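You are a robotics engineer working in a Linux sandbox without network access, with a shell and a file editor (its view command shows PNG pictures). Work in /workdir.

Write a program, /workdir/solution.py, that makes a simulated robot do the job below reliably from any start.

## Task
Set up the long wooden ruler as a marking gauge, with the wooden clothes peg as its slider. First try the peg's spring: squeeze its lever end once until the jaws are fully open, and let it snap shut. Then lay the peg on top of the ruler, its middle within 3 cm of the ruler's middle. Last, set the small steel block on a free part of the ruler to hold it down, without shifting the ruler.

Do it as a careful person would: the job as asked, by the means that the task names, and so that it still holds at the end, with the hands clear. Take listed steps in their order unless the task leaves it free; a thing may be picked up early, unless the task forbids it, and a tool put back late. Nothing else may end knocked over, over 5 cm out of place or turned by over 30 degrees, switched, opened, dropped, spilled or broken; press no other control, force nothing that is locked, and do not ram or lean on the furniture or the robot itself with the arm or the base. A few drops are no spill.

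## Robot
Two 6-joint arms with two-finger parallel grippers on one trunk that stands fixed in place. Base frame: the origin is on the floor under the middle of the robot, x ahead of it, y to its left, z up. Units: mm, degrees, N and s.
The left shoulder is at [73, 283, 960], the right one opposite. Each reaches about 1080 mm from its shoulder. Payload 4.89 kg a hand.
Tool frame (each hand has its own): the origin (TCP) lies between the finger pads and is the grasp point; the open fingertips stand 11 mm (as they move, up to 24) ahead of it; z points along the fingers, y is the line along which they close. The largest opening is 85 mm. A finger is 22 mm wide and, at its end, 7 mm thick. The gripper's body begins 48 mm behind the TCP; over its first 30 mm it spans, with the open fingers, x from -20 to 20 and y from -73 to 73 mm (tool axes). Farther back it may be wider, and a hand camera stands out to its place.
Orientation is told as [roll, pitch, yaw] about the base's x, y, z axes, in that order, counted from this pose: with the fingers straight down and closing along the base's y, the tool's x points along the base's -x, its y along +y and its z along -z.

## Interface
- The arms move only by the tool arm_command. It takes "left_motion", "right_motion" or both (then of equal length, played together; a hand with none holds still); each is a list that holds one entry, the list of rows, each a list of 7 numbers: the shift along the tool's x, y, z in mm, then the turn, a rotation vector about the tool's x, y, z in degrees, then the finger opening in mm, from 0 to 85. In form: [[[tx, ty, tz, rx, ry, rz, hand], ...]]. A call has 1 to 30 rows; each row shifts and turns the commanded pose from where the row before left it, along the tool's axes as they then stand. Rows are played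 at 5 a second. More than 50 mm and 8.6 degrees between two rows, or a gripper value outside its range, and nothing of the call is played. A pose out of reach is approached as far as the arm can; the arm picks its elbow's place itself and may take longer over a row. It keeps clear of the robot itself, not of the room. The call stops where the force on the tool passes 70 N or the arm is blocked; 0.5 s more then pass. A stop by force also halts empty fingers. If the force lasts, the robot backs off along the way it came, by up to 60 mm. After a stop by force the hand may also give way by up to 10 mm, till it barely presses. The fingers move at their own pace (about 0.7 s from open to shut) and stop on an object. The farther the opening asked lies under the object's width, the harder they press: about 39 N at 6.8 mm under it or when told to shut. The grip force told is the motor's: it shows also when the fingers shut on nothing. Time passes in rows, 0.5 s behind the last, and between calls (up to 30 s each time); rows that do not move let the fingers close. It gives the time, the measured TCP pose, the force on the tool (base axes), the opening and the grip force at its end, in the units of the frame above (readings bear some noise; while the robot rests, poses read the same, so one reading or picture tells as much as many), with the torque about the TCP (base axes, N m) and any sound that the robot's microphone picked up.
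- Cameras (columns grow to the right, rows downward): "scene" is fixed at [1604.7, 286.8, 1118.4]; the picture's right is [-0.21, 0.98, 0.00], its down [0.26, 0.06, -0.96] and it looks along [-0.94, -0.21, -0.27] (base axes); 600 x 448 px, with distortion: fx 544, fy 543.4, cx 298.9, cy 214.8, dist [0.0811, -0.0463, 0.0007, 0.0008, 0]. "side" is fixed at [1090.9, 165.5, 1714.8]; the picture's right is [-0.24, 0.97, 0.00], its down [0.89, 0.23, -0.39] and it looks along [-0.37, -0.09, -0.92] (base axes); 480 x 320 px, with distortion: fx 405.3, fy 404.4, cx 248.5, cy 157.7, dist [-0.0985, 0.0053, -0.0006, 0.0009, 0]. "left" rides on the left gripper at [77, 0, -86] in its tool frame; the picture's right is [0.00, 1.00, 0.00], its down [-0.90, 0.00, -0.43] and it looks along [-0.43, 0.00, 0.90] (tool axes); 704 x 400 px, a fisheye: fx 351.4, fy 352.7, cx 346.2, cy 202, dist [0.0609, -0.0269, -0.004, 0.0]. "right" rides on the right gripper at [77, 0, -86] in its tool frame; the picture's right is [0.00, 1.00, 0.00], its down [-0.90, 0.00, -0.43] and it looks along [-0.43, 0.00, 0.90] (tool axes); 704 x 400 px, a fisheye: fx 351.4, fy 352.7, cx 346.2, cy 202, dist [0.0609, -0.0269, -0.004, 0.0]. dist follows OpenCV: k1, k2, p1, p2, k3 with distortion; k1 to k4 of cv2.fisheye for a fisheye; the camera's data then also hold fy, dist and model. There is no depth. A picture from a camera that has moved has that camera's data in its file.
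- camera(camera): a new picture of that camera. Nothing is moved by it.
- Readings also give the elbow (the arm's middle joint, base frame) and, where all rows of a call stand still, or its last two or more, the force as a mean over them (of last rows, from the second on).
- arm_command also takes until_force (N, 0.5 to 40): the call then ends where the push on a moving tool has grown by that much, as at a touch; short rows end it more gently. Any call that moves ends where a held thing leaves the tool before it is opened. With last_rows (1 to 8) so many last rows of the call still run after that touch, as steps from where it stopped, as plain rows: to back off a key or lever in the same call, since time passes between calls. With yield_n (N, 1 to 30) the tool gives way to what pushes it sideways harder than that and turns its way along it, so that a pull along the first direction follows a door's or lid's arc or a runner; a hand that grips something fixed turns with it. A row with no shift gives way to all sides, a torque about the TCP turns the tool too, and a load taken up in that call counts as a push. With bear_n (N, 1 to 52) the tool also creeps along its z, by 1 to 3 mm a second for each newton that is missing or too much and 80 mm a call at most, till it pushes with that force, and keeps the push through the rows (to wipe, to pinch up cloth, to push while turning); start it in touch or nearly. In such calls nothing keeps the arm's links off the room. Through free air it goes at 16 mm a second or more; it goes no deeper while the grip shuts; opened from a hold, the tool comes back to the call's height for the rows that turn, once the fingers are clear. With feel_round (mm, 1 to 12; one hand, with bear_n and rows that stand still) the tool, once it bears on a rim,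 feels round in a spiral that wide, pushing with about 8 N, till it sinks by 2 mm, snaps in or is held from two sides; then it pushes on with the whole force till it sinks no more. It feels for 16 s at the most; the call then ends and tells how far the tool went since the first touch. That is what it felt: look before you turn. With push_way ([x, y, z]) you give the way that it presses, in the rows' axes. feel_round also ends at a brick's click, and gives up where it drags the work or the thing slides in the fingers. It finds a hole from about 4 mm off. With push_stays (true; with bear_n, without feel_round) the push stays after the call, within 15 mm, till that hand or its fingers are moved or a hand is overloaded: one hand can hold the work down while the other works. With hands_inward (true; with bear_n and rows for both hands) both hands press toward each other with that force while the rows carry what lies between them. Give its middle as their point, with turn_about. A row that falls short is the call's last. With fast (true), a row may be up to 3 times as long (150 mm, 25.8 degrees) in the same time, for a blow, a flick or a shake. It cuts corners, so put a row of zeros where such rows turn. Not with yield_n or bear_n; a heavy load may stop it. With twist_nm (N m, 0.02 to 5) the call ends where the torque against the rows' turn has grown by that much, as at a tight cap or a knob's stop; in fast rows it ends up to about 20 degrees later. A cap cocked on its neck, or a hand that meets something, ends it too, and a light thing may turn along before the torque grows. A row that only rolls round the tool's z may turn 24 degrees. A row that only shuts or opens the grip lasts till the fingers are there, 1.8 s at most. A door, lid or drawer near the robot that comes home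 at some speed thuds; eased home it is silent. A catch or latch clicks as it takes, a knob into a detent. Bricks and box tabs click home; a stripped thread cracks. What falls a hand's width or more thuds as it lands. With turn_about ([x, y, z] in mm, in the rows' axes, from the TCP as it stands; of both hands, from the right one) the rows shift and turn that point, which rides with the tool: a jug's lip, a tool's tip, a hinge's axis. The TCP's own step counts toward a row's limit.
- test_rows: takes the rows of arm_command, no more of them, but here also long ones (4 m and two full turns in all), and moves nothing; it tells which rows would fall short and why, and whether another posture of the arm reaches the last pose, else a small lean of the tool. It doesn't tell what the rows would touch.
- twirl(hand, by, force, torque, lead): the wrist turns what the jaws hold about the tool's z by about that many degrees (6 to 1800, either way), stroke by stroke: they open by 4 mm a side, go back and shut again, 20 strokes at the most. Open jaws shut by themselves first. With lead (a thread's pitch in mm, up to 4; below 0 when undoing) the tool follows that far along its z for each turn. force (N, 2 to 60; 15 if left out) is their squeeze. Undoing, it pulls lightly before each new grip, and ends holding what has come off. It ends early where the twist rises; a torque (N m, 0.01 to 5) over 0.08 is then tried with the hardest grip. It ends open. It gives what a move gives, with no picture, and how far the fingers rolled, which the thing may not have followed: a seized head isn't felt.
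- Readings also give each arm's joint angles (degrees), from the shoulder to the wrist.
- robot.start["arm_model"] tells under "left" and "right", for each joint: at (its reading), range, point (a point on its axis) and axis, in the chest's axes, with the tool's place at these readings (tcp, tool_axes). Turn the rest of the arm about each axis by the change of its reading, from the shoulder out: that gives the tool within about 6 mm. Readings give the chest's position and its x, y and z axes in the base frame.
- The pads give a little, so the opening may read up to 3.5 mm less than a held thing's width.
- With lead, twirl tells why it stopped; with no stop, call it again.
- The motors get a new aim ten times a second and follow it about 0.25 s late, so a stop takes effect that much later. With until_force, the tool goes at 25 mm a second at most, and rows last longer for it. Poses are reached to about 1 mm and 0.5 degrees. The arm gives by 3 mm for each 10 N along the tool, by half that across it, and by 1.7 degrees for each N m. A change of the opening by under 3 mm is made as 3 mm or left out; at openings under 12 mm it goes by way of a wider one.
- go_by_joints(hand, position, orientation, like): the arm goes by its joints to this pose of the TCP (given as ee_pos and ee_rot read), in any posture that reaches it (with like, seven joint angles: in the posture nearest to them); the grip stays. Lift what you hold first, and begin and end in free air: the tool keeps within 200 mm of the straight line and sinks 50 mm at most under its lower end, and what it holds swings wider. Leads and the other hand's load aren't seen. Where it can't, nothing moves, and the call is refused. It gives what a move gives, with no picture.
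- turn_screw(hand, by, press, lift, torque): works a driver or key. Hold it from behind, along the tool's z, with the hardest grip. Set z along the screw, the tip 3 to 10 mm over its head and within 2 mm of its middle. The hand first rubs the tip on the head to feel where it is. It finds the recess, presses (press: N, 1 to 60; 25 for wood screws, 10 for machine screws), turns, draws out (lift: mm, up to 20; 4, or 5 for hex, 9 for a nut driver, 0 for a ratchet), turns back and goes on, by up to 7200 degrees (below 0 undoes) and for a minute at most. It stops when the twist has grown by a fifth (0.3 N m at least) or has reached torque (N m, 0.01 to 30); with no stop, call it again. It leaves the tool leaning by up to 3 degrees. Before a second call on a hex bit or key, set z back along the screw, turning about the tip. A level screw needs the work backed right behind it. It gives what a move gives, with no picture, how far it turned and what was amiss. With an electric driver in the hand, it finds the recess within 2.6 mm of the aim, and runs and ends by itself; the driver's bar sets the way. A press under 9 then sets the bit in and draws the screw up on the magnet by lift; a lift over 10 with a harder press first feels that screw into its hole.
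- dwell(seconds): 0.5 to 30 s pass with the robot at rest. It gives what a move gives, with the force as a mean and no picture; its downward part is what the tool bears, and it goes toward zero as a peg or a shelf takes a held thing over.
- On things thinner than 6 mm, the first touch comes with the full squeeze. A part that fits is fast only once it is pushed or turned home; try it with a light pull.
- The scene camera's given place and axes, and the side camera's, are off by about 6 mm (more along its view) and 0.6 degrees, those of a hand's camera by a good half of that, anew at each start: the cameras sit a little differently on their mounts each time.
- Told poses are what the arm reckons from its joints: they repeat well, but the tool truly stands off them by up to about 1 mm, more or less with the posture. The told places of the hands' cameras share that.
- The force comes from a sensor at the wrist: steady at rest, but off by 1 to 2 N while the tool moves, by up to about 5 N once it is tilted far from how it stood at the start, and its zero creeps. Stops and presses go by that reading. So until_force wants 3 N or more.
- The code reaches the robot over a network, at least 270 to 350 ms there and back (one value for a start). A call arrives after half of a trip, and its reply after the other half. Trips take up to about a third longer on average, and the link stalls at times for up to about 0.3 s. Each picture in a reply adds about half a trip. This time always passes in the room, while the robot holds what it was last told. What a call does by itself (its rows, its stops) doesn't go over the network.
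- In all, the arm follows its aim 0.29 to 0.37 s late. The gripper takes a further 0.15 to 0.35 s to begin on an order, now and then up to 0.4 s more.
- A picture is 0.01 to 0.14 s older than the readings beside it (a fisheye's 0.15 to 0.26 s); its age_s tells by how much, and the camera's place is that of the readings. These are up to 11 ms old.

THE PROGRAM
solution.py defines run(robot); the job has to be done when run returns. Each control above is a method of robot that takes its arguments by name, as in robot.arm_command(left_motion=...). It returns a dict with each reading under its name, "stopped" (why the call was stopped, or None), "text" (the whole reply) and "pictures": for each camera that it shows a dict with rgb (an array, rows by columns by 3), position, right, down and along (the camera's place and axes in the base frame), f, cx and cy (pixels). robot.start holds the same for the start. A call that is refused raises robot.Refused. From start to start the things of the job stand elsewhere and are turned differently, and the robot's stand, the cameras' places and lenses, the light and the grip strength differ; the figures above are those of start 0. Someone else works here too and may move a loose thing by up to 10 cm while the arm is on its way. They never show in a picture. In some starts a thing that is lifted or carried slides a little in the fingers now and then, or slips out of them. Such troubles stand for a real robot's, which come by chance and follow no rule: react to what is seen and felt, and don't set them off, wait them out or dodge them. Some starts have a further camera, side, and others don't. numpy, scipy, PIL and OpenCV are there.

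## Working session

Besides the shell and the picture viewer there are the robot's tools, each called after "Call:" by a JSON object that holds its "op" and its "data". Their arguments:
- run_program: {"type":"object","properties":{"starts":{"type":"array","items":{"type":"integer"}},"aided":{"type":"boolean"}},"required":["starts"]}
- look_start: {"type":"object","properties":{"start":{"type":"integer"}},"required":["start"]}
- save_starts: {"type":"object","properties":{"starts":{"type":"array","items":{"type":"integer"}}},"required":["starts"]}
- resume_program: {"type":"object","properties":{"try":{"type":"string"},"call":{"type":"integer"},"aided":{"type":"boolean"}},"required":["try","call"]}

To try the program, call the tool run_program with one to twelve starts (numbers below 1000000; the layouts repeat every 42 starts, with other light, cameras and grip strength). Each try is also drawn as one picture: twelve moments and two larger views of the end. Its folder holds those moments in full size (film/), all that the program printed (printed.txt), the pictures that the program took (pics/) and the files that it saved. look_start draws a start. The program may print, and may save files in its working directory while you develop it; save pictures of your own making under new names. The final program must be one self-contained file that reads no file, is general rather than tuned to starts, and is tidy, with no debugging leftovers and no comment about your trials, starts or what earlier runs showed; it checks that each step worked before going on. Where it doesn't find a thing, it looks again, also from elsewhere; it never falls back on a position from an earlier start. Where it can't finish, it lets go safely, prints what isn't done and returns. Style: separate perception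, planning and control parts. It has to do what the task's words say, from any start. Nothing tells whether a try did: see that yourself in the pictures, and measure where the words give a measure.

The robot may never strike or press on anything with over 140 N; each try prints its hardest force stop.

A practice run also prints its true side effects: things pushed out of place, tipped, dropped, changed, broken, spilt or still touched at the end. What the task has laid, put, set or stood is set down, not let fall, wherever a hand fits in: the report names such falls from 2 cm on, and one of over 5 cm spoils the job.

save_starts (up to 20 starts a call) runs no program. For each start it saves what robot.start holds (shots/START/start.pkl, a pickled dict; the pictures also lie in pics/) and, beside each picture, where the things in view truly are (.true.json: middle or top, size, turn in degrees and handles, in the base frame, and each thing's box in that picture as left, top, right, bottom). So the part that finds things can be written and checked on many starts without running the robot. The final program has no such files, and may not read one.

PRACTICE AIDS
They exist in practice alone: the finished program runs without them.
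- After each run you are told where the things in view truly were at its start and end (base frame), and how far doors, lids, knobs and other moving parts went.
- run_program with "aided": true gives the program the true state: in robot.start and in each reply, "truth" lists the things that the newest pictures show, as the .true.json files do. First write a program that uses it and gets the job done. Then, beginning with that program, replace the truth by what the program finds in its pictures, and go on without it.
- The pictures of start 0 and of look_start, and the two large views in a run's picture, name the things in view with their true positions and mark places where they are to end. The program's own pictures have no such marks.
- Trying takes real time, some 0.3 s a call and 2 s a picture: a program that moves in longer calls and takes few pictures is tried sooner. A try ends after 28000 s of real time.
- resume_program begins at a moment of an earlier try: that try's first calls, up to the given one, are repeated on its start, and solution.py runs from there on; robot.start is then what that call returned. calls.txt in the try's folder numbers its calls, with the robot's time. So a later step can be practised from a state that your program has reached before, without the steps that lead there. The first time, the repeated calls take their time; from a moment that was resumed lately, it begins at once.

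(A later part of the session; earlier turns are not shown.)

```bash
cd /workdir && cat build.sh && wc -l solution.py dev/*.py && sed -n 1,520p solution.py
```

```text
#!/bin/bash
cd /workdir
cat dev/a_head.py dev/b_view.py dev/b_things.py dev/b_table.py dev/c_plan.py dev/d_arm.py dev/e_job.py "$@" > solution.py
python3 -c "import solution"
  1192 solution.py
    92 dev/a_head.py
   134 dev/b_table.py
   132 dev/b_things.py
   144 dev/b_view.py
    29 dev/base.py
   334 dev/c_plan.py
   107 dev/d_arm.py
   249 dev/e_job.py
    71 dev/x_collect.py
     8 dev/x_probe.py
    24 dev/z_log.py
    22 dev/z_roll.py
  2538 total
"""Marking gauge: try the peg's spring, lay the peg on the ruler, weigh the ruler down.

Units are mm, degrees and N in the robot's base frame. A tool pose is
[x, y, z, roll, pitch, yaw]; a thing's pose is [x, y, z of its underside, yaw of its length].
"""
from dataclasses import dataclass
from functools import lru_cache

import cv2
import numpy as np
from scipy import ndimage, optimize
from scipy.spatial.transform import Rotation


# ======================================================================================
# What is known beforehand: the things and the gripper
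# ======================================================================================

@dataclass(frozen=True)
class Shape:
    """A thing's size as it lies on one of its faces."""

    name: str
    length: float
    width: float
    height: float


RULER = Shape("ruler", 312.0, 34.0, 3.0)
PEG = Shape("peg", 72.0, 12.0, 9.0)  # its yaw points from the jaws to the lever end
ROLLED_PEG = Shape("peg", 72.0, 9.0, 12.0)
BLOCK = Shape("block", 50.0, 25.0, 15.0)
ROLLED_BLOCK = Shape("block", 50.0, 15.0, 25.0)
FACES = {"ruler": (RULER,), "peg": (PEG, ROLLED_PEG), "block": (BLOCK, ROLLED_BLOCK)}
PEG_FULL_GAPE = 14.0

WORK_AREA = np.array([[560.0, -600.0], [1180.0, 700.0]])  # two corners of what the arms cover
FULL_OPENING = 85.0
FINGER_WIDTH = 22.0
FINGER_THICKNESS = 7.0
FINGERS_DOWN = np.diag([-1.0, 1.0, -1.0])


def fingertip_reach(opening):
    """How far the fingertips stand ahead of the TCP; they swing on an arc as they close."""
    return np.sqrt(57.15 ** 2 - (opening / 2 - 6.3) ** 2) - 32.9


def fingertip_corners(opening):
    """The outer corners of both fingertips, in the tool frame."""
    return np.array([[x * FINGER_WIDTH / 2, y * (opening / 2 + FINGER_THICKNESS),
                      fingertip_reach(opening)] for x in (-1, 1) for y in (-1, 1)])


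def tool_axes(angles):
    """The tool's axes, as columns, for one or many [roll, pitch, yaw]."""
    return Rotation.from_euler("xyz", angles, degrees=True).as_matrix() @ FINGERS_DOWN


def wrap(angle, period=360.0):
    return (angle + period / 2) % period - period / 2


def turned(points, yaw):
    """Points [x, y, ...] turned about the vertical."""
    points = np.asarray(points, float)
    cos, sin = np.cos(np.radians(yaw)), np.sin(np.radians(yaw))
    x, y, *rest = np.moveaxis(points, -1, 0)
    return np.stack(np.broadcast_arrays(cos * x - sin * y, sin * x + cos * y, *rest), axis=-1)


def to_base(pose, points):
    """Points given in a thing's own frame, in the base frame."""
    return turned(points, pose[..., 3]) + pose[..., :3]


def to_thing(pose, points):
    """The [x, y] of base frame points in a thing's own frame."""
    return turned(np.asarray(points)[..., :2] - pose[:2], -pose[3])


def distance_to(shape, pose, points):
    """Level distance from points to a thing's footprint."""
    beyond = np.abs(to_thing(pose, points)) - [shape.length / 2, shape.width / 2]
    return np.linalg.norm(np.maximum(beyond, 0.0), axis=-1)


def is_near(shape, pose, other, shift, turn):
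    """Whether two poses of a thing differ by less than that shift and turn."""
    return (np.linalg.norm(other[:2] - pose[:2]) < shift
            and abs(wrap(other[3] - pose[3], 360.0 if shape is PEG else 180.0)) < turn)


# ======================================================================================
# Perception
# ======================================================================================

def fisheye_pixels(picture, rays):
    """Where rays, given in the camera's axes, fall in the picture."""
    off_axis = np.maximum(np.hypot(rays[..., 0], rays[..., 1]), 1e-9)
    angle = np.minimum(np.arctan2(off_axis, rays[..., 2]), 1.4)
    bent = angle * np.polyval([*picture["dist"][::-1], 1.0], angle ** 2) / off_axis
    focal, centre = [picture["f"], picture["fy"]], [picture["cx"], picture["cy"]]
    return rays[..., :2] * bent[..., None] * focal + centre


def sample(image, pixels):
    """The image's values at pixels of any layout; zero outside the picture."""
    grid = pixels.reshape(-1, pixels.shape[-2], 2).astype(np.float32)
    values = cv2.remap(image, grid, None, cv2.INTER_LINEAR)
    return values.reshape(pixels.shape[:-1] + image.shape[2:])


def edge_field(tones, blur, faint):
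    """Edge directions at twice their angle, of length 1 on any edge well above `faint`."""
    smooth = cv2.GaussianBlur(tones, (0, 0), blur)
    across = cv2.Sobel(smooth, cv2.CV_32F, 1, 0, scale=1 / 8)
    down = cv2.Sobel(smooth, cv2.CV_32F, 0, 1, scale=1 / 8)
    strongest = cv2.dilate((across ** 2 + down ** 2).sum(-1), np.ones((3, 3)))
    doubled = np.dstack([(down ** 2 - across ** 2).sum(-1), (-2 * across * down).sum(-1)])
    return doubled / (strongest + faint ** 2)[..., None]


def doubled_direction(steps):
    angle = 2 * np.arctan2(steps[..., 1], steps[..., 0])
    return np.stack([np.cos(angle), np.sin(angle)], axis=-1)


def strokes(lines, spacing):
    """Lines through given corners, cut into short strokes: [stroke, its two ends, xyz]."""
    pieces = []
    for corners in lines:
        for start, end in zip(np.array(corners, float), np.array(corners[1:], float)):
            points = np.linspace(start, end, max(round(np.linalg.norm(end - start) / spacing), 1) + 1)
            pieces.append(np.stack([points[:-1], points[1:]], axis=1))
    return np.concatenate(pieces)


def tones_of(rgb):
    """Logarithmic brightness, redness and yellowness: only the first changes in a shadow."""
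    red, green, blue = np.moveaxis(np.log(rgb.astype(np.float32) + 12.0), -1, 0)
    return np.dstack([(red + green + blue) / 3, red - green, green - blue])


def ramp(value, none, full):
    return np.clip((value - none) / (full - none), 0.0, 1.0)


def materials(tones):
    """How much each pixel looks like grey steel, like pale wood and like the brown table."""
    brown = tones[(tones[..., 1:] > 0.15).all(-1)]
    backdrop = np.median(brown, axis=0) if len(brown) else 0.0
    brighter, redder, yellower = np.moveaxis(tones - backdrop, -1, 0)
    paler = brighter - 4 * redder
    glare = ramp(tones[..., 0] - np.percentile(tones[..., 0], 99.5), -0.15, -0.05)
    tinted = np.maximum(ramp(yellower, -0.28, -0.18), 0.9 * glare) * ramp(yellower, 0.4, 0.2)
    return dict(steel=ramp(np.linalg.norm(tones[..., 1:], axis=-1), 0.24, 0.13),
                wood=tinted * (0.8 + 0.2 * ramp(paler, 0.1, 0.6)),
                table=ramp(paler, 0.9, 0.6) * ramp(np.hypot(redder, yellower), 0.28, 0.18))


def climb(score, start, steps):
    """The nearest peak of a score, and its height."""
    simplex = start + np.vstack([np.zeros(len(steps)), np.diag(steps)])
    found = optimize.minimize(lambda x: -score(x), start, method="Nelder-Mead",
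                              options=dict(initial_simplex=simplex, xatol=0.03, fatol=1e-4))
    return found.x, -found.fun


def lattice(*axes):
    return np.stack(np.meshgrid(*axes, indexing="ij"), axis=-1)


class View:
    """A hand camera's picture. `mount` is the camera's shift and turn from its told place."""

    def __init__(self, picture, tool_pose, opening, mount=(0.0,) * 6):
        self.picture, self.tool_pose, self.opening = picture, tool_pose, opening
        told_axes = np.array([picture["right"], picture["down"], picture["along"]])
        self.position = picture["position"] + mount[:3] @ told_axes
        self.axes = Rotation.from_rotvec(mount[3:], degrees=True).as_matrix() @ told_axes
        self.tones = tones_of(picture["rgb"])
        self.edges = edge_field(self.tones, blur=1.0, faint=0.018)
        self.materials = materials(self.tones)
        self.clear = self._past_the_fingers()

    def pixels(self, points):
        return fisheye_pixels(self.picture, (points - self.position) @ self.axes.T)

    def sharpness(self, points):
        """In proportion to the pixels that a level patch at each point takes up."""
        offsets = (self.position - points) / 300.0
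        return offsets[..., 2] / np.linalg.norm(offsets, axis=-1) ** 3

    def from_tool(self, points):
        return np.asarray(points) @ tool_axes(self.tool_pose[3:]).T + self.tool_pose[:3]

    def _past_the_fingers(self):
        """1 where the picture shows the room, 0 where it shows the gripper."""
        clear = np.ones(self.tones.shape[:2], np.float32)
        pad, tip = self.opening / 2, fingertip_reach(self.opening)
        finger = [(12, pad - 1, tip + 1), (12, pad + 8, tip + 1), (9, pad + 15, tip - 2),
                  (12, pad - 1, tip - 38), (9, pad + 15, tip - 38)]
        knuckle = [(18, pad - 1, tip - 36), (18, pad + 34, tip - 37), (20, 75, -56), (20, 12, -56)]
        for part in (finger, knuckle):
            for side in (-1, 1):
                corners = [[face * x, side * y, z] for x, y, z in part for face in (-1, 1)]
                hull = cv2.convexHull(self.pixels(self.from_tool(corners)).astype(np.int32))
                cv2.fillConvexPoly(clear, hull, 0.0)
        return clear


def find_mount(views):
    """A camera's true shift and turn on its hand, from where it sees the fully open pads."""
    front, back, inner, outer, tip, root = 12.9, -10.9, 42.6, 47.7, 4.4, -28.2
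    pads = strokes([[(x, side * y, z) for x, y, z in line] for side in (-1, 1) for line in (
        [(front, inner, tip), (front, outer, tip), (front, outer, root), (front, inner, root),
         (front, inner, tip), (back, inner, tip), (back, inner, root)],
        [(front, inner, tip), (front, outer, tip)] * 2)], spacing=2.5)
    view = views[0]
    rays = (view.from_tool(pads) - view.position) @ view.axes.T
    edges = np.mean([other.edges for other in views], axis=0)

    def score(shift, turn):
        turn = Rotation.from_rotvec(turn, degrees=True).as_matrix()
        ends = fisheye_pixels(view.picture, (rays - shift[..., None, None, :]) @ turn.T)
        wanted = doubled_direction(ends[..., 1, :] - ends[..., 0, :])
        return (sample(edges, ends.mean(-2)) * wanted).sum(-1).mean(-1)

    sideways = np.arange(-10.0, 10.1, 0.6)
    shifts = lattice(np.arange(-14.0, 14.1, 1.4), sideways, sideways)[..., ::-1]
    best = np.argmax([score(layer, np.zeros(3)) for layer in shifts])
    return climb(lambda x: score(x[:3], x[3:]) - 0.04 * (x[3:] ** 2).sum(),
                 np.append(shifts.reshape(-1, 3)[best], np.zeros(3)),
                 [0.4, 0.4, 0.8, 0.2, 0.2, 0.3])[0]



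def peg_half(side):
    """The outline of one half of the peg, from the tip of its jaw round to the spring."""
    outline = [(-36, 0), (-36, 2.7), (-31, 5.6), (36, 6.0), (36, 3.3), (3, 0.8)]
    return np.array([(x, side * y, PEG.height) for x, y in outline])


@lru_cache
def top_outline(shape):
    """Strokes along the edges of a thing's top face, denser on the short edges."""
    if shape is PEG:
        halves = [peg_half(-1), peg_half(1)]
        ends = [part for half in halves for part in (half[:3], half[3:5])]
        spring = turned([2.7, 0.0, PEG.height], np.linspace(30.0, 330.0, 21))
        return np.concatenate([strokes([*halves, spring], 1.5), strokes(ends, 0.6)])
    corners = [(x * shape.length / 2, y * shape.width / 2, shape.height)
               for x, y in ((1, -1), (1, 1), (-1, 1), (-1, -1), (1, -1))]
    return np.concatenate([strokes([corners[0:2], corners[2:4]], shape.width / 20),
                           strokes([corners[1:3], corners[3:5]], shape.length / 40)])


@lru_cache
def top_points(shape):
    """Points spread over the plain parts of a thing's top face."""
    along, across = np.linspace(-0.45, 0.45, 16), np.linspace(-0.35, 0.35, 4)
    if shape is PEG:
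        along, across = np.linspace(-0.42, 0.2, 16), [-0.3, 0.3]
    return lattice(along, across, [1.0]).reshape(-1, 3) * [shape.length, shape.width, shape.height]


def material_of(shape):
    return "steel" if shape.name == "block" else "wood"


def edge_match(view, outline):
    """For strokes in the base frame: how well each lies on an edge, and whether it is in view."""
    ends = view.pixels(outline)
    middles = ends.mean(-2)
    wanted = doubled_direction(ends[..., 1, :] - ends[..., 0, :])
    return (sample(view.edges, middles) * wanted).sum(-1), sample(view.clear, middles)


def share_in_view(view, shape, pose):
    return edge_match(view, to_base(pose, top_outline(shape)))[1].mean()


def likeness(view, shape, poses):
    """From 0 to 1, how much the picture looks as if the thing lay at each pose."""
    match, seen = edge_match(view, to_base(poses[..., None, None, :], top_outline(shape)))
    face = view.pixels(to_base(poses[..., None, :], top_points(shape)))
    wrong = (1 - sample(view.materials[material_of(shape)], face)) * sample(view.clear, face)
    enough = 0.8 * seen.shape[-1]
    return (match * seen).sum(-1) / np.maximum(seen.sum(-1), enough) - wrong.mean(-1)


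def refine(view, shape, pose):
    """The best fitting pose within a few pixels of a given one, and its likeness."""
    pixel = np.linalg.norm(view.position - pose[:3]) / view.picture["f"]
    unit = pixel * np.array([[1, 0, 0, 0], [0, 1, 0, 0], [0, 0, 0, np.degrees(2 / shape.length)]])
    sideways = np.linspace(-7.0, 7.0, 11)
    shifts = lattice(sideways, sideways, [-1.5, 0.0, 1.5]).reshape(-1, 3)
    start = shifts[np.argmax(likeness(view, shape, pose + shifts @ unit))]
    shift, score = climb(lambda x: likeness(view, shape, pose + x @ unit), start, [0.7] * 3)
    return pose + shift @ unit, score


def jaw_gape(view, peg):
    """The angle between the peg's jaws, or None if they are not seen there."""
    sideways = np.linspace(-3.0, 3.0, 13)
    swings = np.arange(-14.0, 14.1, 0.5)
    poses = peg + lattice(sideways, sideways, [0.0], swings).reshape(-1, len(swings), 1, 1, 4)
    fits = []
    for side in (-1, 1):
        half = peg_half(side)
        jaw = strokes([[(-4, 0, PEG.height), *half[:3], half[2:4].mean(0)]], spacing=1.2)
        fits.append(edge_match(view, to_base(poses, jaw))[0].mean(-1))
    right, left = fits
    spring = np.argmax(right.max(1) + left.max(1))
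    if min(right[spring].max(), left[spring].max()) < 0.4:
        return None
    return swings[right[spring].argmax()] - swings[left[spring].argmax()]


def confirm(views, shape, pose):
    """The pose refined in the three views that show it best, and its mean likeness there."""
    weights = np.array([view.sharpness(pose[:3]) * (share_in_view(view, shape, pose) ** 8 + 1e-9)
                        for view in views])
    best = np.argsort(-weights)[:3]
    poses, scores = zip(*(refine(views[index], shape, pose) for index in best))
    return np.average(poses, 0, weights[best]), np.average(scores, 0, weights[best])


def overhead_map(views, points, layers):
    """What `layers(view, pixels)` gives at a level grid of points, blended over the views."""
    total, weights = 0.0, 1e-3
    for view in views:
        pixels = view.pixels(points)
        weight = cv2.erode(sample(view.clear, pixels), np.ones((7, 7))) * view.sharpness(points) ** 2
        total, weights = total + layers(view, pixels) * weight[..., None], weights + weight
    return (total / weights[..., None]).astype(np.float32)


def search(views, shape, level, low, high):
    """Likely poses of a thing lying at that level between two corners, the best first."""
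    def layers(view, pixels):
        return np.dstack([edge_field(sample(view.tones, pixels), blur=0.7, faint=0.025),
                          sample(view.materials[material_of(shape)], pixels) - 1])

    grain = 3.0 if shape is RULER else 1.5
    margin = int(np.hypot(shape.length, shape.width) / 2 / grain) + 2
    xs, ys = (np.arange(a - margin * grain, b + (margin + 1) * grain, grain)
              for a, b in zip(low, high))
    from_above = overhead_map(views, lattice(xs, ys, [level + shape.height])[:, :, 0], layers)

    best, best_yaw = np.full((2, len(xs) - 2 * margin, len(ys) - 2 * margin), -1.0)
    for yaw in np.arange(0.0, 360.0 if shape is PEG else 180.0, np.degrees(3 * grain / shape.length)):
        outline, face = (turned(p(shape), yaw)[..., :2] / grain for p in (top_outline, top_points))
        cells = [tuple((np.rint(p).astype(int) + margin).T) for p in (outline.mean(1), face)]
        stencil = np.zeros((2 * margin + 1, 2 * margin + 1, 3), np.float32)
        directions = doubled_direction((outline[:, 1] - outline[:, 0])[:, ::-1])
        np.add.at(stencil[..., :2], cells[0], directions / len(outline))
        np.add.at(stencil[..., 2], cells[1], 1 / len(face))
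        score = cv2.matchTemplate(from_above, stencil, cv2.TM_CCORR)
        best_yaw[score > best] = yaw
        best = np.maximum(best, score)

    peaks = np.argwhere(best == ndimage.maximum_filter(best, int(shape.width / grain)))
    peaks = peaks[np.argsort(-best[tuple(peaks.T)])[:4]]
    poses = [np.array([xs[i + margin], ys[j + margin], level, best_yaw[i, j] + flip])
             for i, j in peaks for flip in ((0, 180) if shape is PEG else (0,))]
    return sorted((confirm(views, shape, pose) for pose in poses), key=lambda fit: -fit[1])


def agreement(views, points):
    """From -1 to 1 over a level grid of points: whether the views show the same pattern there."""
    total = squares = count = 0.0
    for view in views:
        pixels = view.pixels(points)
        brightness = sample(view.tones[..., 0], pixels)
        pattern = cv2.GaussianBlur(brightness, (0, 0), 1) - cv2.GaussianBlur(brightness, (0, 0), 3)
        seen = cv2.erode(sample(view.clear, pixels), np.ones((9, 9))) > 0.5
        pattern = np.tanh(pattern / 0.01) * seen
        total, squares, count = total + pattern, squares + pattern ** 2, count + seen
    return (total ** 2 - squares) / np.maximum(count * (count - 1), 1)


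class Table:
    """The work surface as the views show it: its height and near edge, the room that
    spots on its bare wood have, and the points where something coloured lies on it."""

    GRAIN = 4.0

    def __init__(self, views):
        xs, ys = (np.arange(low, high, self.GRAIN) for low, high in zip(*WORK_AREA))
        grid = lattice(xs, ys, [0.0])[:, :, 0]
        ahead = np.abs(ys) < 320.0

        def best_level(levels):
            return max(levels, key=lambda level: agreement(views, grid + [0, 0, level]).mean())

        self.height = best_level(best_level(np.arange(600.0, 900.0, 8.0)) + np.arange(-6.0, 6.5))
        top = grid + [0, 0, self.height]
        rows = agreement(views, top)[:, ahead].mean(axis=1)
        self.near_edge = xs[np.argmin(np.cumsum(np.minimum(rows / np.median(rows), 1.0) - 0.55))]

        def layers(view, pixels):
            return np.dstack([1 - sample(view.materials[name], pixels) for name in ("table", "steel")])

        unlike = overhead_map(views, top, layers) > 0.5
        on_table = top[..., 0] > self.near_edge
        room = ndimage.distance_transform_edt(np.pad(on_table & ~unlike[..., 0], 1))[1:-1, 1:-1]
        self.spots = top[:, ahead, :2][::5, ::5].reshape(-1, 2)
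        self.room = room[:, ahead][::5, ::5].ravel() * self.GRAIN
        self.clutter = top[ndimage.binary_opening(on_table & unlike.all(-1), np.ones((3, 3)))]


@dataclass(eq=False)
class Thing:
    shape: Shape
    pose: np.ndarray
    seen: bool = False     # the last look for it showed it at this pose
    upset: bool = False    # it has just got out of hand, and may lie on another face
    dropped: bool = False  # it came to this pose without being set down


class Scene:
    """Where the table and the three things were last seen."""

    SURE, FAIR, TRACE = 0.52, 0.45, 0.28  # grades of likeness
    NEARBY = 140.0

    def __init__(self, views):
        self.table = Table(views)
        self.table_felt = False
        middle = [*WORK_AREA.mean(axis=0), self.table.height, 0.0]
        self.things = [Thing(shape, np.array(middle)) for shape in (RULER, PEG, BLOCK)]
        self.ruler, self.peg, self.block = self.things
        for thing in self.things:
            self.find(views, thing, thing.pose, np.inf)
            clutter = self.table.clutter
            self.table.clutter = clutter[distance_to(thing.shape, thing.pose, clutter) > 12.0]

    def find(self, views, thing, place, within, least=SURE):
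        """Searches round a place. True if the thing is there; else its pose may be a guess."""
        shapes = FACES[thing.shape.name] if thing.upset else [thing.shape]
        pose, score, shape = max(((*self._best_fit(views, shape, place, within), shape)
                                  for shape in shapes), key=lambda fit: fit[1])
        thing.seen = score >= least
        if thing.seen or within == np.inf:
            thing.shape, thing.pose = shape, pose
        return thing.seen

    def follow(self, view, thing, least=FAIR):
        """Brings the thing's pose up to date. True if it lies where it was thought to."""
        pose, score = refine(view, thing.shape, thing.pose)
        other_pose, other_score = self._best_fit([view], thing.shape, thing.pose, self.NEARBY)
        if other_score > max(score + 0.1, self.SURE):
            pose, score = other_pose, other_score
        thing.seen = score >= least
        if score < self.FAIR:
            return thing.seen
        thing.pose, before = pose, thing.pose
        return is_near(thing.shape, before, pose, shift=7.0, turn=4.0)

    def shows_ruler(self, view):
        """Whether the ruler's long edges are in place, as far as a close view shows them."""
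        ruler = self.ruler.pose
        poses = ruler + np.array([[*turned([0.0, across, 0.0], ruler[3]), turn]
                                  for across in np.linspace(-4.0, 4.0, 21)
                                  for turn in np.linspace(-1.5, 1.5, 11)])
        outline = top_outline(RULER)
        long_edges = outline[outline[:, 0, 1] == outline[:, 1, 1]]
        match, seen = edge_match(view, to_base(poses[:, None, None], long_edges))
        return ((match * seen).sum(-1) / np.maximum(seen.sum(-1), 10.0)).max() >= self.FAIR

    def note_touch(self, height):
        """Corrects the table's height by that of a surface which the fingertips have felt."""
        correction = height - self.table.height
        if correction < 0.0 or not self.table_felt:
            self.table.height, self.table_felt = height, True
            for thing in self.things:
                thing.pose[2] += correction

    def is_over_ruler(self, pose):
        return distance_to(RULER, self.ruler.pose, pose) == 0.0

    def is_seated(self, thing):
        """Whether the peg or the block is seen to lie on the ruler as the job asks."""
        along, across = np.abs(to_thing(self.ruler.pose, thing.pose))
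        if not (thing.seen and self.ruler.seen and across < RULER.width / 4):
            return False
        if thing is self.peg:
            return along < 20.0
        outline = to_base(thing.pose, top_outline(thing.shape)[:, 0])
        return (along < (RULER.length - BLOCK.length) / 2
                and distance_to(self.peg.shape, self.peg.pose, outline).min() > 4.0)

    def _best_fit(self, views, shape, place, within):
        low = np.maximum(WORK_AREA[0], [self.table.near_edge - 60.0, -np.inf])
        middle = np.clip(place[:2], low, WORK_AREA[1])
        corners = np.clip([middle - within, middle + within], low, WORK_AREA[1])
        pose, score = search(views, shape, self.table.height, *corners)[0]
        if shape is not RULER and self.is_over_ruler(pose):
            return confirm(views, shape, pose + [0, 0, RULER.height, 0])
        return pose, score

# ======================================================================================
# Planning
# ======================================================================================

class Reach:
    """Which tool poses one arm can take, worked out from its joint model."""

    STRETCH_SPARE = 7.0
    ROLL_SPARE = 4.0

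    def __init__(self, model, chest_position, chest_axes):
        point = np.array(model["point"]) @ chest_axes + chest_position
        tcp = np.array(model["tcp"]) @ chest_axes + chest_position
        _, hinge, _, _, _, swivel, roll = np.array(model["axis"]) @ chest_axes
        wrist = point[5] + swivel * ((point[6] - point[5]) @ swivel)
        links = np.diff(point[[1, 3, 4]], axis=0)
        self.shoulder = point[0]
```

```bash
cd /workdir && sed -n 520,1200p solution.py | head -c 29000
```

```text
        self.shoulder = point[0]
        self.tool_length = abs((tcp - wrist) @ roll)
        self.wrist_length = np.linalg.norm(wrist - point[5])
        self.side_step = (wrist - self.shoulder) @ hinge
        self.arm_length = np.linalg.norm(np.cross(links, hinge), axis=1).sum()
        self.roll_limit = model["range"][6][1]

    def posture(self, poses):
        """For each tool pose: the distance from shoulder to wrist, and the wrist's roll."""
        axes = tool_axes(poses[:, 3:])
        wrist = poses[:, :3] - self.tool_length * axes[:, :, 2] - self.shoulder
        radius = np.maximum(np.hypot(wrist[:, 0], wrist[:, 1]), abs(self.side_step))
        swing = np.arctan2(wrist[:, 1], wrist[:, 0]) - np.arcsin(self.side_step / radius)
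        hinge = turned([0.0, 1.0, 0.0], np.degrees(swing))
        swivel = np.cross(axes[:, :, 2], hinge)
        swivel /= np.linalg.norm(swivel, axis=1, keepdims=True)
        arm = wrist - self.wrist_length * swivel - self.side_step * hinge
        roll = np.arctan2((swivel * axes[:, :, 1]).sum(1), -(swivel * axes[:, :, 0]).sum(1))
        return np.linalg.norm(arm, axis=1), np.degrees(roll)

    def allows(self, poses, caution=1.0):
        stretch, roll = self.posture(np.atleast_2d(poses))
        return ((stretch < self.arm_length - caution * self.STRETCH_SPARE)
                & (np.abs(roll) < self.roll_limit - caution * self.ROLL_SPARE))

    def drawn_in(self, poses):
        """The poses, each moved toward the shoulder as far as it takes to be reached."""
        poses = np.array(poses, float, ndmin=2)
        limit = self.arm_length - self.STRETCH_SPARE / 2
        for _ in range(8):
            excess = np.maximum(self.posture(poses)[0] - limit, 0.0)
            outward = poses[:, :2] - self.shoulder[:2]
            poses[:, :2] -= outward * (excess / np.linalg.norm(outward, axis=1))[:, None]
        return poses

    def change(self, start, end):
        """From one tool pose to another, turning the way round that the wrist allows."""
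        short = np.append(end[:5] - start[:5], wrap(end[5] - start[5]))
        roll = self.posture(start + np.linspace(0, 1, 20)[:, None] * short)[1]
        if np.abs(np.diff(roll)).max() > 180.0:
            short[5] -= np.copysign(360.0, short[5])
        return short

    def allows_line(self, start, end):
        line = start + np.linspace(0, 1, 20)[:, None] * self.change(start, end)
        return self.allows(line, caution=0.0).all()


@dataclass(frozen=True)
class Grip:
    """How the tool stands to a thing that lies on a level surface."""

    shape: Shape
    turn: float         # the tool's yaw less the thing's: 0 or 180 takes the sides, else the ends
    lean: float         # pitch about the closing line, to reach farther
    skew: float = 0.0   # roll, to reach farther still
    along: float = 0.0  # from the thing's middle, along its length
    rise: float = 0.0   # extra height, for fingers that have to close above the ruler
    rolling: bool = False  # by the very tips, so that the thing can be set on its next face

    @property
    def by_ends(self):
        return self.turn % 180 != 0

    @property
    def span(self):
        return self.shape.length if self.by_ends else self.shape.width

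    @property
    def opening(self):
        return min(self.span + 18.0, FULL_OPENING)

    @property
    def cost(self):
        """Upright grips on the sides are the surest, and a low camera sees least."""
        ends = self.shape.length / self.shape.width if self.by_ends else 0.0
        low_camera = max(-self.lean - 15.0, 0.0)
        return (abs(self.lean) * (1 + abs(self.lean) / 12) + 2 * low_camera
                + 12 * abs(self.skew) + 5 * ends + 60 * self.rise + abs(self.along) / 20)

    def tool_poses(self, thing_poses):
        """The tool poses that take this grip, the fingertips just clear of the surface."""
        thing_poses = np.asarray(thing_poses, float)
        axes = tool_axes([self.skew, self.lean, self.turn])
        corners = np.vstack([fingertip_corners(self.span - 2.0), fingertip_corners(self.opening)])
        clearance = self.rise + np.interp(self.shape.height, [3, 9, 12, 15], [0.0, 2.0, 2.0, 3.0])
        low_corner = -FINGER_WIDTH / 2 * np.clip(self.lean / 40.0, -0.7, 0.7)
        pinch = axes @ [low_corner, 0.0, fingertip_reach(self.span) - self.shape.height / 3]
        if self.rolling:
            clearance, pinch = clearance - 1.0, axes @ [low_corner / 2, 0.0, fingertip_reach(self.span)]
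        tcp = [self.along - pinch[0], -pinch[1], clearance - (corners @ axes[2]).min()]
        angles = np.broadcast_arrays(self.skew, self.lean, thing_poses[..., 3] + self.turn)
        return np.concatenate([to_base(thing_poses, tcp), np.stack(angles, axis=-1)], axis=-1)

    def thing_pose(self, tool_pose, level):
        """Where the held thing comes to lie if it goes straight down from a tool pose."""
        yaw = tool_pose[5] - self.turn
        return np.array([*(tool_pose - self.tool_poses([0, 0, 0, yaw]))[:2], level, yaw])

    def has_room(self, thing_poses, neighbours):
        """Whether the open fingers miss the neighbouring things."""
        thing_poses = np.atleast_2d(thing_poses)
        fingers = [[x * FINGER_WIDTH / 2, side * y, 0.0] for x in (-1, 0, 1) for side in (-1, 1)
                   for y in (self.span / 2, self.opening / 2 + FINGER_THICKNESS + 2)]
        fingers = to_base(thing_poses[:, None], turned(fingers, self.turn) + [self.along, 0, 0])
        room = np.ones(len(thing_poses), bool)
        for other in neighbours:
            below = other.pose[2] + other.shape.height < thing_poses[:, 2] + self.rise + 1.0
            room &= below | (distance_to(other.shape, other.pose, fingers).min(axis=1) > 2.0)
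        return room


def carrying_grips(shape):
    """All grips to carry a thing by, the best first. The peg is taken ahead of its spring."""
    skews = (0, -5, 5, -10, 10, -15, 15) if shape is BLOCK else (0,)
    grips = [Grip(shape, turn, lean, skew, -5.0 if shape is PEG and turn % 180 == 0 else 0.0, rise)
             for turn in (0, 90, 180, 270) for lean in range(-42, 49, 3) for skew in skews
             for rise in (0.0, RULER.height) if skew == 0 or abs(lean) > 20]
    return sorted(grips, key=lambda grip: grip.cost)


def rolling_grips(shape):
    """Pairs of grips, a quarter turn apart, that take a rolled thing and set it on its flat."""
    flat = FACES[shape.name][0]
    return [(Grip(shape, turn, first, rolling=True), Grip(flat, turn, second, rolling=True))
            for turn in (90, 270) for first, second in ((48, -42), (-42, 48))]


def lever_grips(leverage):
    """Grips whose pads begin that far behind the peg's spring, the camera over its jaws."""
    return [Grip(PEG, 0, lean, along=leverage + FINGER_WIDTH / 2) for lean in (0, -3, 3)]


def survey_poses(side):
    """Three lookouts for the hand on the left (1) or right (-1); the last faces the robot."""
    return np.array([[710 + 20 * side, 330 * side, 1060, 0, 0, 0],
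                     [820 + 20 * side, 100 * side, 1060, 0, 8, 0],
                     [920, 150 * side, 990, 0, 25, 140 * side]], float)


def rest_pose(side):
    return np.array([560, 480 * side, 1000, 0, 0, 0], float)


@dataclass
class Carry:
    """One hand takes a thing from where it lies to a goal, its underside at `height`."""

    hand: str
    grip: Grip
    end_grip: Grip
    goal: np.ndarray
    height: float


class Planner:
    """Chooses hands, grips and, where one hand cannot do it all, a stop on the table."""

    CARRY_COST = 70.0
    CARRY_CLEARANCE = 15.0
    CLUTTER_HEIGHT = 30.0
    BLOCK_GAP = 28.0
    VIEWING_DISTANCE = 150.0

    def __init__(self, reaches, scene):
        self.reaches = reaches
        self.scene = scene

    def vantage(self, place, heading):
        """A hand and a tool pose that points at the place, facing along or against a heading."""
        for tilt in (0, 15, 30, 45):
            for hand in self._nearest_hands(place):
                reach = self.reaches[hand]
                hinge = np.cross(place[:3] - reach.shoulder, [0, 0, 1])
                lean = Rotation.from_rotvec(tilt * hinge / np.linalg.norm(hinge), degrees=True)
                turns = Rotation.from_euler("z", [[heading], [heading + 180]], degrees=True)
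                angles = (lean * turns).as_euler("xyz", degrees=True)
                tcp = place[:3] - self.VIEWING_DISTANCE * tool_axes(angles)[:, :, 2]
                poses = np.hstack([tcp, angles])
                pose = poses[np.abs(reach.posture(poses)[1]).argmin()]
                if reach.allows(pose)[0]:
                    return hand, pose
        return hand, reach.drawn_in(pose)[0]

    def search_places(self, thing):
        """Places all over the table to look for a thing at, the nearest to its last one first."""
        table = self.scene.table
        places = [np.array([table.near_edge + x, y, table.height])
                  for x in (90, 280) for y in (-400, -130, 130, 400)]
        return sorted(places, key=lambda place: np.linalg.norm(place - thing.pose[:3]))

    def squeeze(self, leverage):
        """The hand and grip that can squeeze the peg where it lies, or None."""
        peg = self.scene.peg
        return next(((hand, grip) for grip in lever_grips(leverage)
                     for hand in self._nearest_hands(peg.pose)
                     if peg.shape is PEG and self._can_take(hand, grip, peg.pose)[0]), None)

    def carry(self, thing, leverage=None):
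        """The next carry on the thing's way to the ruler, or None if there is no way.

        With a leverage, the carry has to end on the table, where the peg can be squeezed.
        """
        flat = FACES[thing.shape.name][0]
        seats, seat_costs = self._seats(thing)
        stops, stop_costs = self._stops(thing)
        via_costs = stop_costs + self.CARRY_COST + self._onward_costs(flat, stops, seats, seat_costs)
        if leverage:
            via_costs += self._unless_takeable(lever_grips(leverage)[:1], stops)
            seat_costs += np.inf

        plain = [(grip, grip) for grip in carrying_grips(thing.shape)]
        if thing.shape is flat:
            return self._cheapest(thing, plain, np.vstack([seats, stops]),
                                  np.concatenate([seat_costs, via_costs]))
        rolls = rolling_grips(thing.shape)
        stop_costs += self._unless_takeable([grip for grip, _ in rolls], stops)
        return (self._cheapest(thing, rolls, stops, via_costs)
                or self._cheapest(thing, plain, stops, stop_costs))

    def slide_ruler(self, goal):
        """A way to slide the ruler over the table by a free part of it, or None."""
        ruler = self.scene.ruler
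        goal = np.array([*goal[:2], ruler.pose[2], ruler.pose[3] + wrap(goal[3] - ruler.pose[3], 180)])
        grips = [Grip(RULER, turn, 0, along=along) for turn in (0, 180)
                 for along in (0, -65, 65, -130, 130)]
        return self._cheapest(ruler, list(zip(grips, grips)), goal[None], np.zeros(1))

    def _cheapest(self, thing, grip_pairs, goals, goal_costs):
        best, best_cost = None, np.inf
        for grip, end_grip in grip_pairs:
            for hand, reach in self.reaches.items():
                if (grip.cost + goal_costs.min(initial=np.inf) >= best_cost
                        or not self._can_take(hand, grip, thing.pose)[0]):
                    continue
                start, ends = grip.tool_poses(thing.pose), end_grip.tool_poses(goals)
                roll, end_rolls = reach.posture(start[None])[1], reach.posture(ends)[1]
                costs = grip.cost + goal_costs + 0.03 * abs(roll) + 0.05 * abs(end_rolls - roll)
                costs[~self._can_take(hand, end_grip, goals)] = np.inf
                for index in np.argsort(costs)[:20]:
                    if costs[index] < best_cost and reach.allows_line(start, ends[index]):
                        height = self._carrying_height(thing, goals[index])
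                        best = Carry(hand, grip, end_grip, goals[index], height)
                        best_cost = costs[index]
        return best

    def _nearest_hands(self, place):
        return sorted(self.reaches,
                      key=lambda hand: np.linalg.norm(self.reaches[hand].shoulder - place[:3]))

    def _neighbours(self, shape):
        return [other for other in self.scene.things if other.shape.name != shape.name]

    def _can_take(self, hand, grip, thing_poses, caution=1.0):
        return (self.reaches[hand].allows(grip.tool_poses(thing_poses), caution)
                & grip.has_room(thing_poses, self._neighbours(grip.shape)))

    def _unless_takeable(self, grips, thing_poses):
        """An endless cost for each pose at which no hand has one of the grips in easy reach."""
        takeable = [self._can_take(hand, grip, thing_poses, caution=3.0)
                    for hand in self.reaches for grip in grips]
        return np.where(np.any(takeable, axis=0), 0.0, np.inf)

    def _carrying_height(self, thing, goal):
        """Clear of what lies along the way, yet so low that nothing can fall far."""
        if thing is self.scene.ruler:
            return goal[2]
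        table, way = self.scene.table, np.linspace(thing.pose, goal, 40)
        tops = [other.pose[2] + other.shape.height for other in self._neighbours(thing.shape)
                if other.shape is RULER or distance_to(other.shape, other.pose, way).min() < 48.0]
        if (np.linalg.norm(way[:, None, :2] - table.clutter[:, :2], axis=-1) < 40.0).any():
            tops.append(table.height + self.CLUTTER_HEIGHT)
        return max(tops) + self.CARRY_CLEARANCE

    def _seats(self, thing):
        """Poses on the ruler where the thing may end, with a cost for each."""
        ruler = self.scene.ruler.pose
        places = [0.0]
        if thing is self.scene.block:
            peg = to_thing(ruler, self.scene.peg.pose)[0]
            apart = (PEG.length + BLOCK.length) / 2 + self.BLOCK_GAP
            places = [peg - apart, peg + apart]
        seats, costs = [], []
        for place in places:
            point = to_base(ruler, [place, 0.0, RULER.height])
            overhang = max(self.scene.table.near_edge + 60.0 - point[0], 0.0)
            cost = 4 * overhang + 0.05 * np.linalg.norm(point - thing.pose[:3])
            for turn in range(0, 360, 30):
                seats.append([*point, ruler[3] + turn])
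                costs.append(cost + (120.0 if turn % 180 else 0.0))
        return np.array(seats), np.array(costs)

    def _stops(self, thing):
        """Free poses on the table, the roomier and nearer the way the cheaper."""
        table = self.scene.table
        room = np.min([table.room, *(distance_to(other.shape, other.pose, table.spots)
                                     for other in self._neighbours(thing.shape))], axis=0)
        roomy = room > thing.shape.length / 2 + 8.0
        spots, room = table.spots[roomy], room[roomy]
        way = sum(np.linalg.norm(spots - end.pose[:2], axis=1) for end in (thing, self.scene.ruler))
        costs = 0.02 * way + 1.5 * np.maximum(80.0 - room, 0.0)
        yaws = range(0, 360, 20)
        stops = np.array([[*spot, table.height, yaw] for spot in spots for yaw in yaws])
        return stops.reshape(-1, 4), np.repeat(costs, len(yaws))

    def _onward_costs(self, shape, stops, seats, seat_costs):
        """For each stop, what the cheapest carry from there onto the ruler costs."""
        costs = np.full(len(stops), np.inf)
        plain_grips = [grip for grip in carrying_grips(shape) if not (grip.skew or grip.rise)]
        for hand in self.reaches:
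            for grip in plain_grips:
                seated = self._can_take(hand, grip, seats)
                cost = grip.cost + seat_costs[seated].min(initial=np.inf)
                dearer = np.flatnonzero(costs > cost)
                if len(dearer):
                    costs[dearer[self._can_take(hand, grip, stops[dearer], caution=2.5)]] = cost
        return costs


# ======================================================================================
# Control
# ======================================================================================

class Setback(Exception):
    """A move did not work out, but can be tried again after a new look."""


class Unfinished(Exception):
    """The job cannot go on."""


def raised(pose, height):
    return pose + [0, 0, height, 0, 0, 0]


class Arm:
    """Moves one arm by tool poses in the base frame. Both arms share the newest readings."""

    ROWS_PER_CALL = 30
    TOUCH_FORCE = 4.0

    def __init__(self, robot, hand, readings):
        self.robot, self.hand, self.readings = robot, hand, readings
        self.reach = Reach(robot.start["arm_model"][hand],
                           np.array(readings["chest position"]), np.array(readings["chest axes"]))
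        self.side = np.sign(self.reach.shoulder[1])
        self.opening = FULL_OPENING
        self.holds_something = False
        self.mount = np.zeros(6)

    @property
    def pose(self):
        return np.array([*self.readings[self.hand + "_ee_pos"],
                         *self.readings[self.hand + "_ee_rot"]])

    @property
    def width(self):
        return self.readings[self.hand + "_gripper_width"]

    @property
    def fingertip_height(self):
        return self.pose[2] + (fingertip_corners(self.width) @ tool_axes(self.pose[3:])[2]).min()

    def look(self):
        picture = self.robot.camera(camera=self.hand)["pictures"][self.hand]
        return View(picture, self.pose, self.width, self.mount)

    def set_fingers(self, opening):
        self.opening = float(np.clip(opening, 0.0, FULL_OPENING))
        self._send([[0.0] * 6 + [self.opening]] * 2)

    def move(self, goal, pace=1.0):
        """Goes there in a line, easing in and out."""
        start = self.pose
        change = self.reach.change(start, goal)
        steps = max(np.linalg.norm(change[:3]) / 42.0, np.linalg.norm(change[3:]) / 7.0) / pace
        shares = (1 - np.cos(np.linspace(0, np.pi, int(steps * np.pi / 2) + 3)[1:])) / 2
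        loaded = self.holds_something
        stopped = self._follow(start + np.append(shares, 1.0)[:, None] * change)
        if loaded and not self.holds_something:
            raise Setback("the load slipped out")
        if stopped:
            raise Setback(f"the arm {stopped}")

    def move_exactly(self, goal, pace=1.0):
        goal = self.reach.drawn_in(goal)[0]
        for _ in range(2):
            if self._miss(goal) > 0.7:
                self.move(goal, pace)
        if self._miss(goal) > 4.0:
            raise Setback(f"the {self.hand} arm fell short of its goal")

    def feel_toward(self, goal):
        """Creeps toward the goal. True if it was stopped on the way, as by a touch."""
        start = self.pose
        change = self.reach.change(start, goal)
        shares = np.linspace(0, 1, int(np.linalg.norm(change[:3]) / 2.0) + 2)[1:]
        return bool(self._follow(start + shares[:, None] * change, until_force=self.TOUCH_FORCE))

    def _miss(self, goal):
        return max(np.abs(goal - self.pose)[:5].max(), abs(wrap(goal[5] - self.pose[5])))

    def _follow(self, poses, **options):
        poses = np.vstack([self.pose, self.reach.drawn_in(poses)])
        axes = tool_axes(poses[:, 3:])
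        rows = []
        for shift, before, after in zip(np.diff(poses[:, :3], axis=0), axes, axes[1:]):
            turn = Rotation.from_matrix(before.T @ after).as_rotvec(degrees=True)
            parts = int(max(np.linalg.norm(shift) / 49.0, np.linalg.norm(turn) / 8.5)) + 1
            for part in range(parts):
                now = before @ Rotation.from_rotvec(turn * part / parts, degrees=True).as_matrix()
                rows.append([*(shift @ now / parts), *(turn / parts), self.opening])
        for first in range(0, len(rows), self.ROWS_PER_CALL):
            stopped = self._send(rows[first:first + self.ROWS_PER_CALL], **options)
            if stopped:
                return stopped
        return None

    def _send(self, rows, **options):
        motion = {self.hand + "_motion": [np.array(rows, float).tolist()]}
        self.readings.update(self.robot.arm_command(**motion, **options))
        squeezing = self.readings[self.hand + "_grip_force"] > 5.0
        self.holds_something = squeezing and self.width > self.opening + 3.0
        return self.readings["stopped"]


class Job:
    """Makes one move at a time, and decides on the next from what it then sees."""

    MOST_MOVES = 40
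    HOVER = 70.0

    def __init__(self, robot):
        readings = dict(robot.start)
        self.arms = {hand: Arm(robot, hand, readings) for hand in ("left", "right")}
        self.arm = self.arms["right"]
        self.scene = self.planner = None
        self.leverage = 27.0
        self.spring_tried = False
        self.doubted_ruler = None
        self.ruler_home = None  # where the ruler belongs, while a fall has it out of place
        self.ruler_slides_left = 3

    def work(self):
        self.survey()
        for _ in range(self.MOST_MOVES):
            try:
                self.take_stock()
                if not self.undone():
                    return
                self.next_move()
            except Setback as setback:
                print(f"Looking again, as {setback}.")
            self.clear_hand()
        raise Unfinished("too many setbacks")

    def withdraw(self):
        self.clear_hand()
        self.arm.move(rest_pose(self.arm.side))

    def undone(self):
        scene = self.scene
        steps = {"try the peg's spring": self.spring_tried,
                 "lay the peg on the ruler's middle": scene and self.is_placed(scene.peg),
                 "set the block on the ruler": scene and self.is_placed(scene.block),
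                 "keep the ruler in its place": self.ruler_home is None}
        return [step for step, done in steps.items() if not done]

    def is_placed(self, thing):
        return self.scene.is_seated(thing) and not thing.dropped

    def next_move(self):
        scene, planner = self.scene, self.planner
        if (self.ruler_home is not None and self.ruler_slides_left
                and (slide := planner.slide_ruler(self.ruler_home))):
            print("Sliding the ruler back to its place.")
            self.ruler_slides_left -= 1
            self.carry(scene.ruler, slide)
        elif not self.spring_tried:
            if squeeze := planner.squeeze(self.leverage):
                self.try_spring(*squeeze)
            else:
                self.carry(scene.peg, planner.carry(scene.peg, self.leverage))
        elif not self.is_placed(scene.peg):
            self.bring_to_ruler(scene.peg)
        elif not self.is_placed(scene.block):
            self.bring_to_ruler(scene.block)
        else:
            raise Unfinished("the ruler cannot be put back")

    def bring_to_ruler(self, thing):
        """What fell onto its seat is laid anew, unless no hand can take it there."""
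        plan = self.planner.carry(thing)
        if plan is None and self.scene.is_seated(thing):
            thing.dropped = False
        else:
            self.carry(thing, plan)

    # ---- looking ---------------------------------------------------------------------

    def survey(self):
        """Looks over the table with both hands, and finds out how their cameras sit."""
        views = []
        for hand in self.arms:
            arm, told = self.take_turn(hand), []
            for pose in survey_poses(arm.side):
                arm.move(pose)
                told.append(arm.look())
            arm.mount = find_mount(told)
            views += [View(view.picture, view.tool_pose, view.opening, arm.mount) for view in told]
        self.scene = Scene(views)
        self.planner = Planner({hand: arm.reach for hand, arm in self.arms.items()}, self.scene)

    def take_stock(self):
        """Checks the ruler and what should lie on it, then looks for whatever is missing."""
        scene, ruler = self.scene, self.scene.ruler
        mishap = any(thing.upset for thing in scene.things)
        home = self.ruler_home
        if mishap and home is None:
            home = ruler.pose.copy()
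        if mishap or self.spring_tried or home is not None:
            expected = [thing for thing in scene.things if scene.is_over_ruler(thing.pose)]
            view = self.look_at(ruler.pose, ruler.pose[3] + 90.0)
            for thing in expected:
                scene.follow(view, thing)
        for thing in scene.things:
            if thing.upset or not thing.seen:
                self.look_for(thing)
        in_place = home is None or is_near(RULER, home, ruler.pose, shift=5.0, turn=2.5)
        self.ruler_home = None if in_place else home

    def look_at(self, place, heading):
        hand, pose = self.planner.vantage(place, heading)
        arm = self.take_turn(hand)
        arm.move(pose)
        return arm.look()

    def look_for(self, thing):
        """Looks where the thing was, then all over the table, then closely where it was again."""
        searches = [(place, (135, 45), 220.0, Scene.SURE)
                    for place in (thing.pose, *self.planner.search_places(thing))]
        for place, turns, within, least in (*searches, (thing.pose, (90, 0), 60.0, Scene.FAIR)):
            views = [self.look_at(place, thing.pose[3] + turn) for turn in turns]
            if self.scene.find(views, thing, place, within, least):
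                thing.upset = False
                return
        raise Unfinished(f"the {thing.shape.name} is nowhere to be seen")

    def ruler_is_below(self):
        """A doubt counts only once for a pose at which the ruler was then seen again."""
        ruler, doubted = self.scene.ruler.pose, self.doubted_ruler
        if self.scene.shows_ruler(self.arm.look()):
            return True
        self.doubted_ruler = ruler.copy()
        return doubted is not None and is_near(RULER, doubted, ruler, shift=4.0, turn=2.0)

    # ---- handling --------------------------------------------------------------------

    def try_spring(self, hand, grip):
        """Squeezes the lever end where the peg lies, and lets go of it at once."""
        arm, peg = self.take_turn(hand), self.scene.peg
        self.reach_for(peg, grip)
        arm.set_fingers(0.0)
        squeezed = arm.look()
        arm.set_fingers(grip.opening)
        released = arm.look()

        gape = jaw_gape(squeezed, peg.pose)
        if gape is None and squeezed.opening > 2.0:
            gape = np.degrees((PEG.width - squeezed.opening) / self.leverage)
        self.scene.follow(released, peg)
        peg.upset = not peg.seen
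        if gape is None or gape < PEG_FULL_GAPE - 2.0:
            self.leverage = min(self.leverage + 2.0, 31.0)
            raise Setback("the peg's jaws did not open fully")
        if (jaw_gape(released, peg.pose) or 0.0) > PEG_FULL_GAPE / 2:
            raise Unfinished("the peg's jaws did not snap shut")
        self.spring_tried = True

    def carry(self, thing, plan):
        """Takes the thing to the plan's goal, or back again if the ruler has gone from there."""
        if plan is None:
            raise Unfinished(f"no hand can take the {thing.shape.name} where it has to go")
        arm, scene = self.take_turn(plan.hand), self.scene
        self.reach_for(thing, plan.grip)
        thing.seen, thing.upset, thing.dropped = False, True, True
        arm.set_fingers(plan.grip.span - 12.0)
        if abs(arm.width - plan.grip.span) > 4.5:
            raise Setback(f"the fingers missed the {thing.shape.name}")

        above_start = raised(plan.grip.tool_poses(thing.pose), plan.height - thing.pose[2])
        above_goal = raised(plan.end_grip.tool_poses(plan.goal), plan.height - plan.goal[2])
        try:
            arm.move(above_start, pace=0.5)
            arm.move_exactly(above_goal, pace=0.6)
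            if thing is not scene.ruler and scene.is_over_ruler(plan.goal) and not self.ruler_is_below():
                print(f"Taking the {thing.shape.name} back, as the ruler is not where it was.")
                arm.move_exactly(above_start, pace=0.6)
            self.lower_load()
        finally:
            thing.pose = plan.end_grip.thing_pose(arm.pose, plan.goal[2])
        thing.shape = plan.end_grip.shape
        thing.upset = thing.dropped = not arm.holds_something
        self.let_go()
        self.clear_hand()
        if not scene.is_over_ruler(thing.pose):
            scene.follow(arm.look(), thing, least=Scene.SURE)
            thing.upset |= not thing.seen

    def reach_for(self, thing, grip):
        """Brings the open fingers down round the thing, watching it all the way."""
        arm, scene = self.arm, self.scene

        def checked_goal():
            view = arm.look()
            if not (scene.shows_ruler(view) if thing is scene.ruler
                    else scene.follow(view, thing, least=Scene.TRACE)):
                raise Setback(f"the {thin
```

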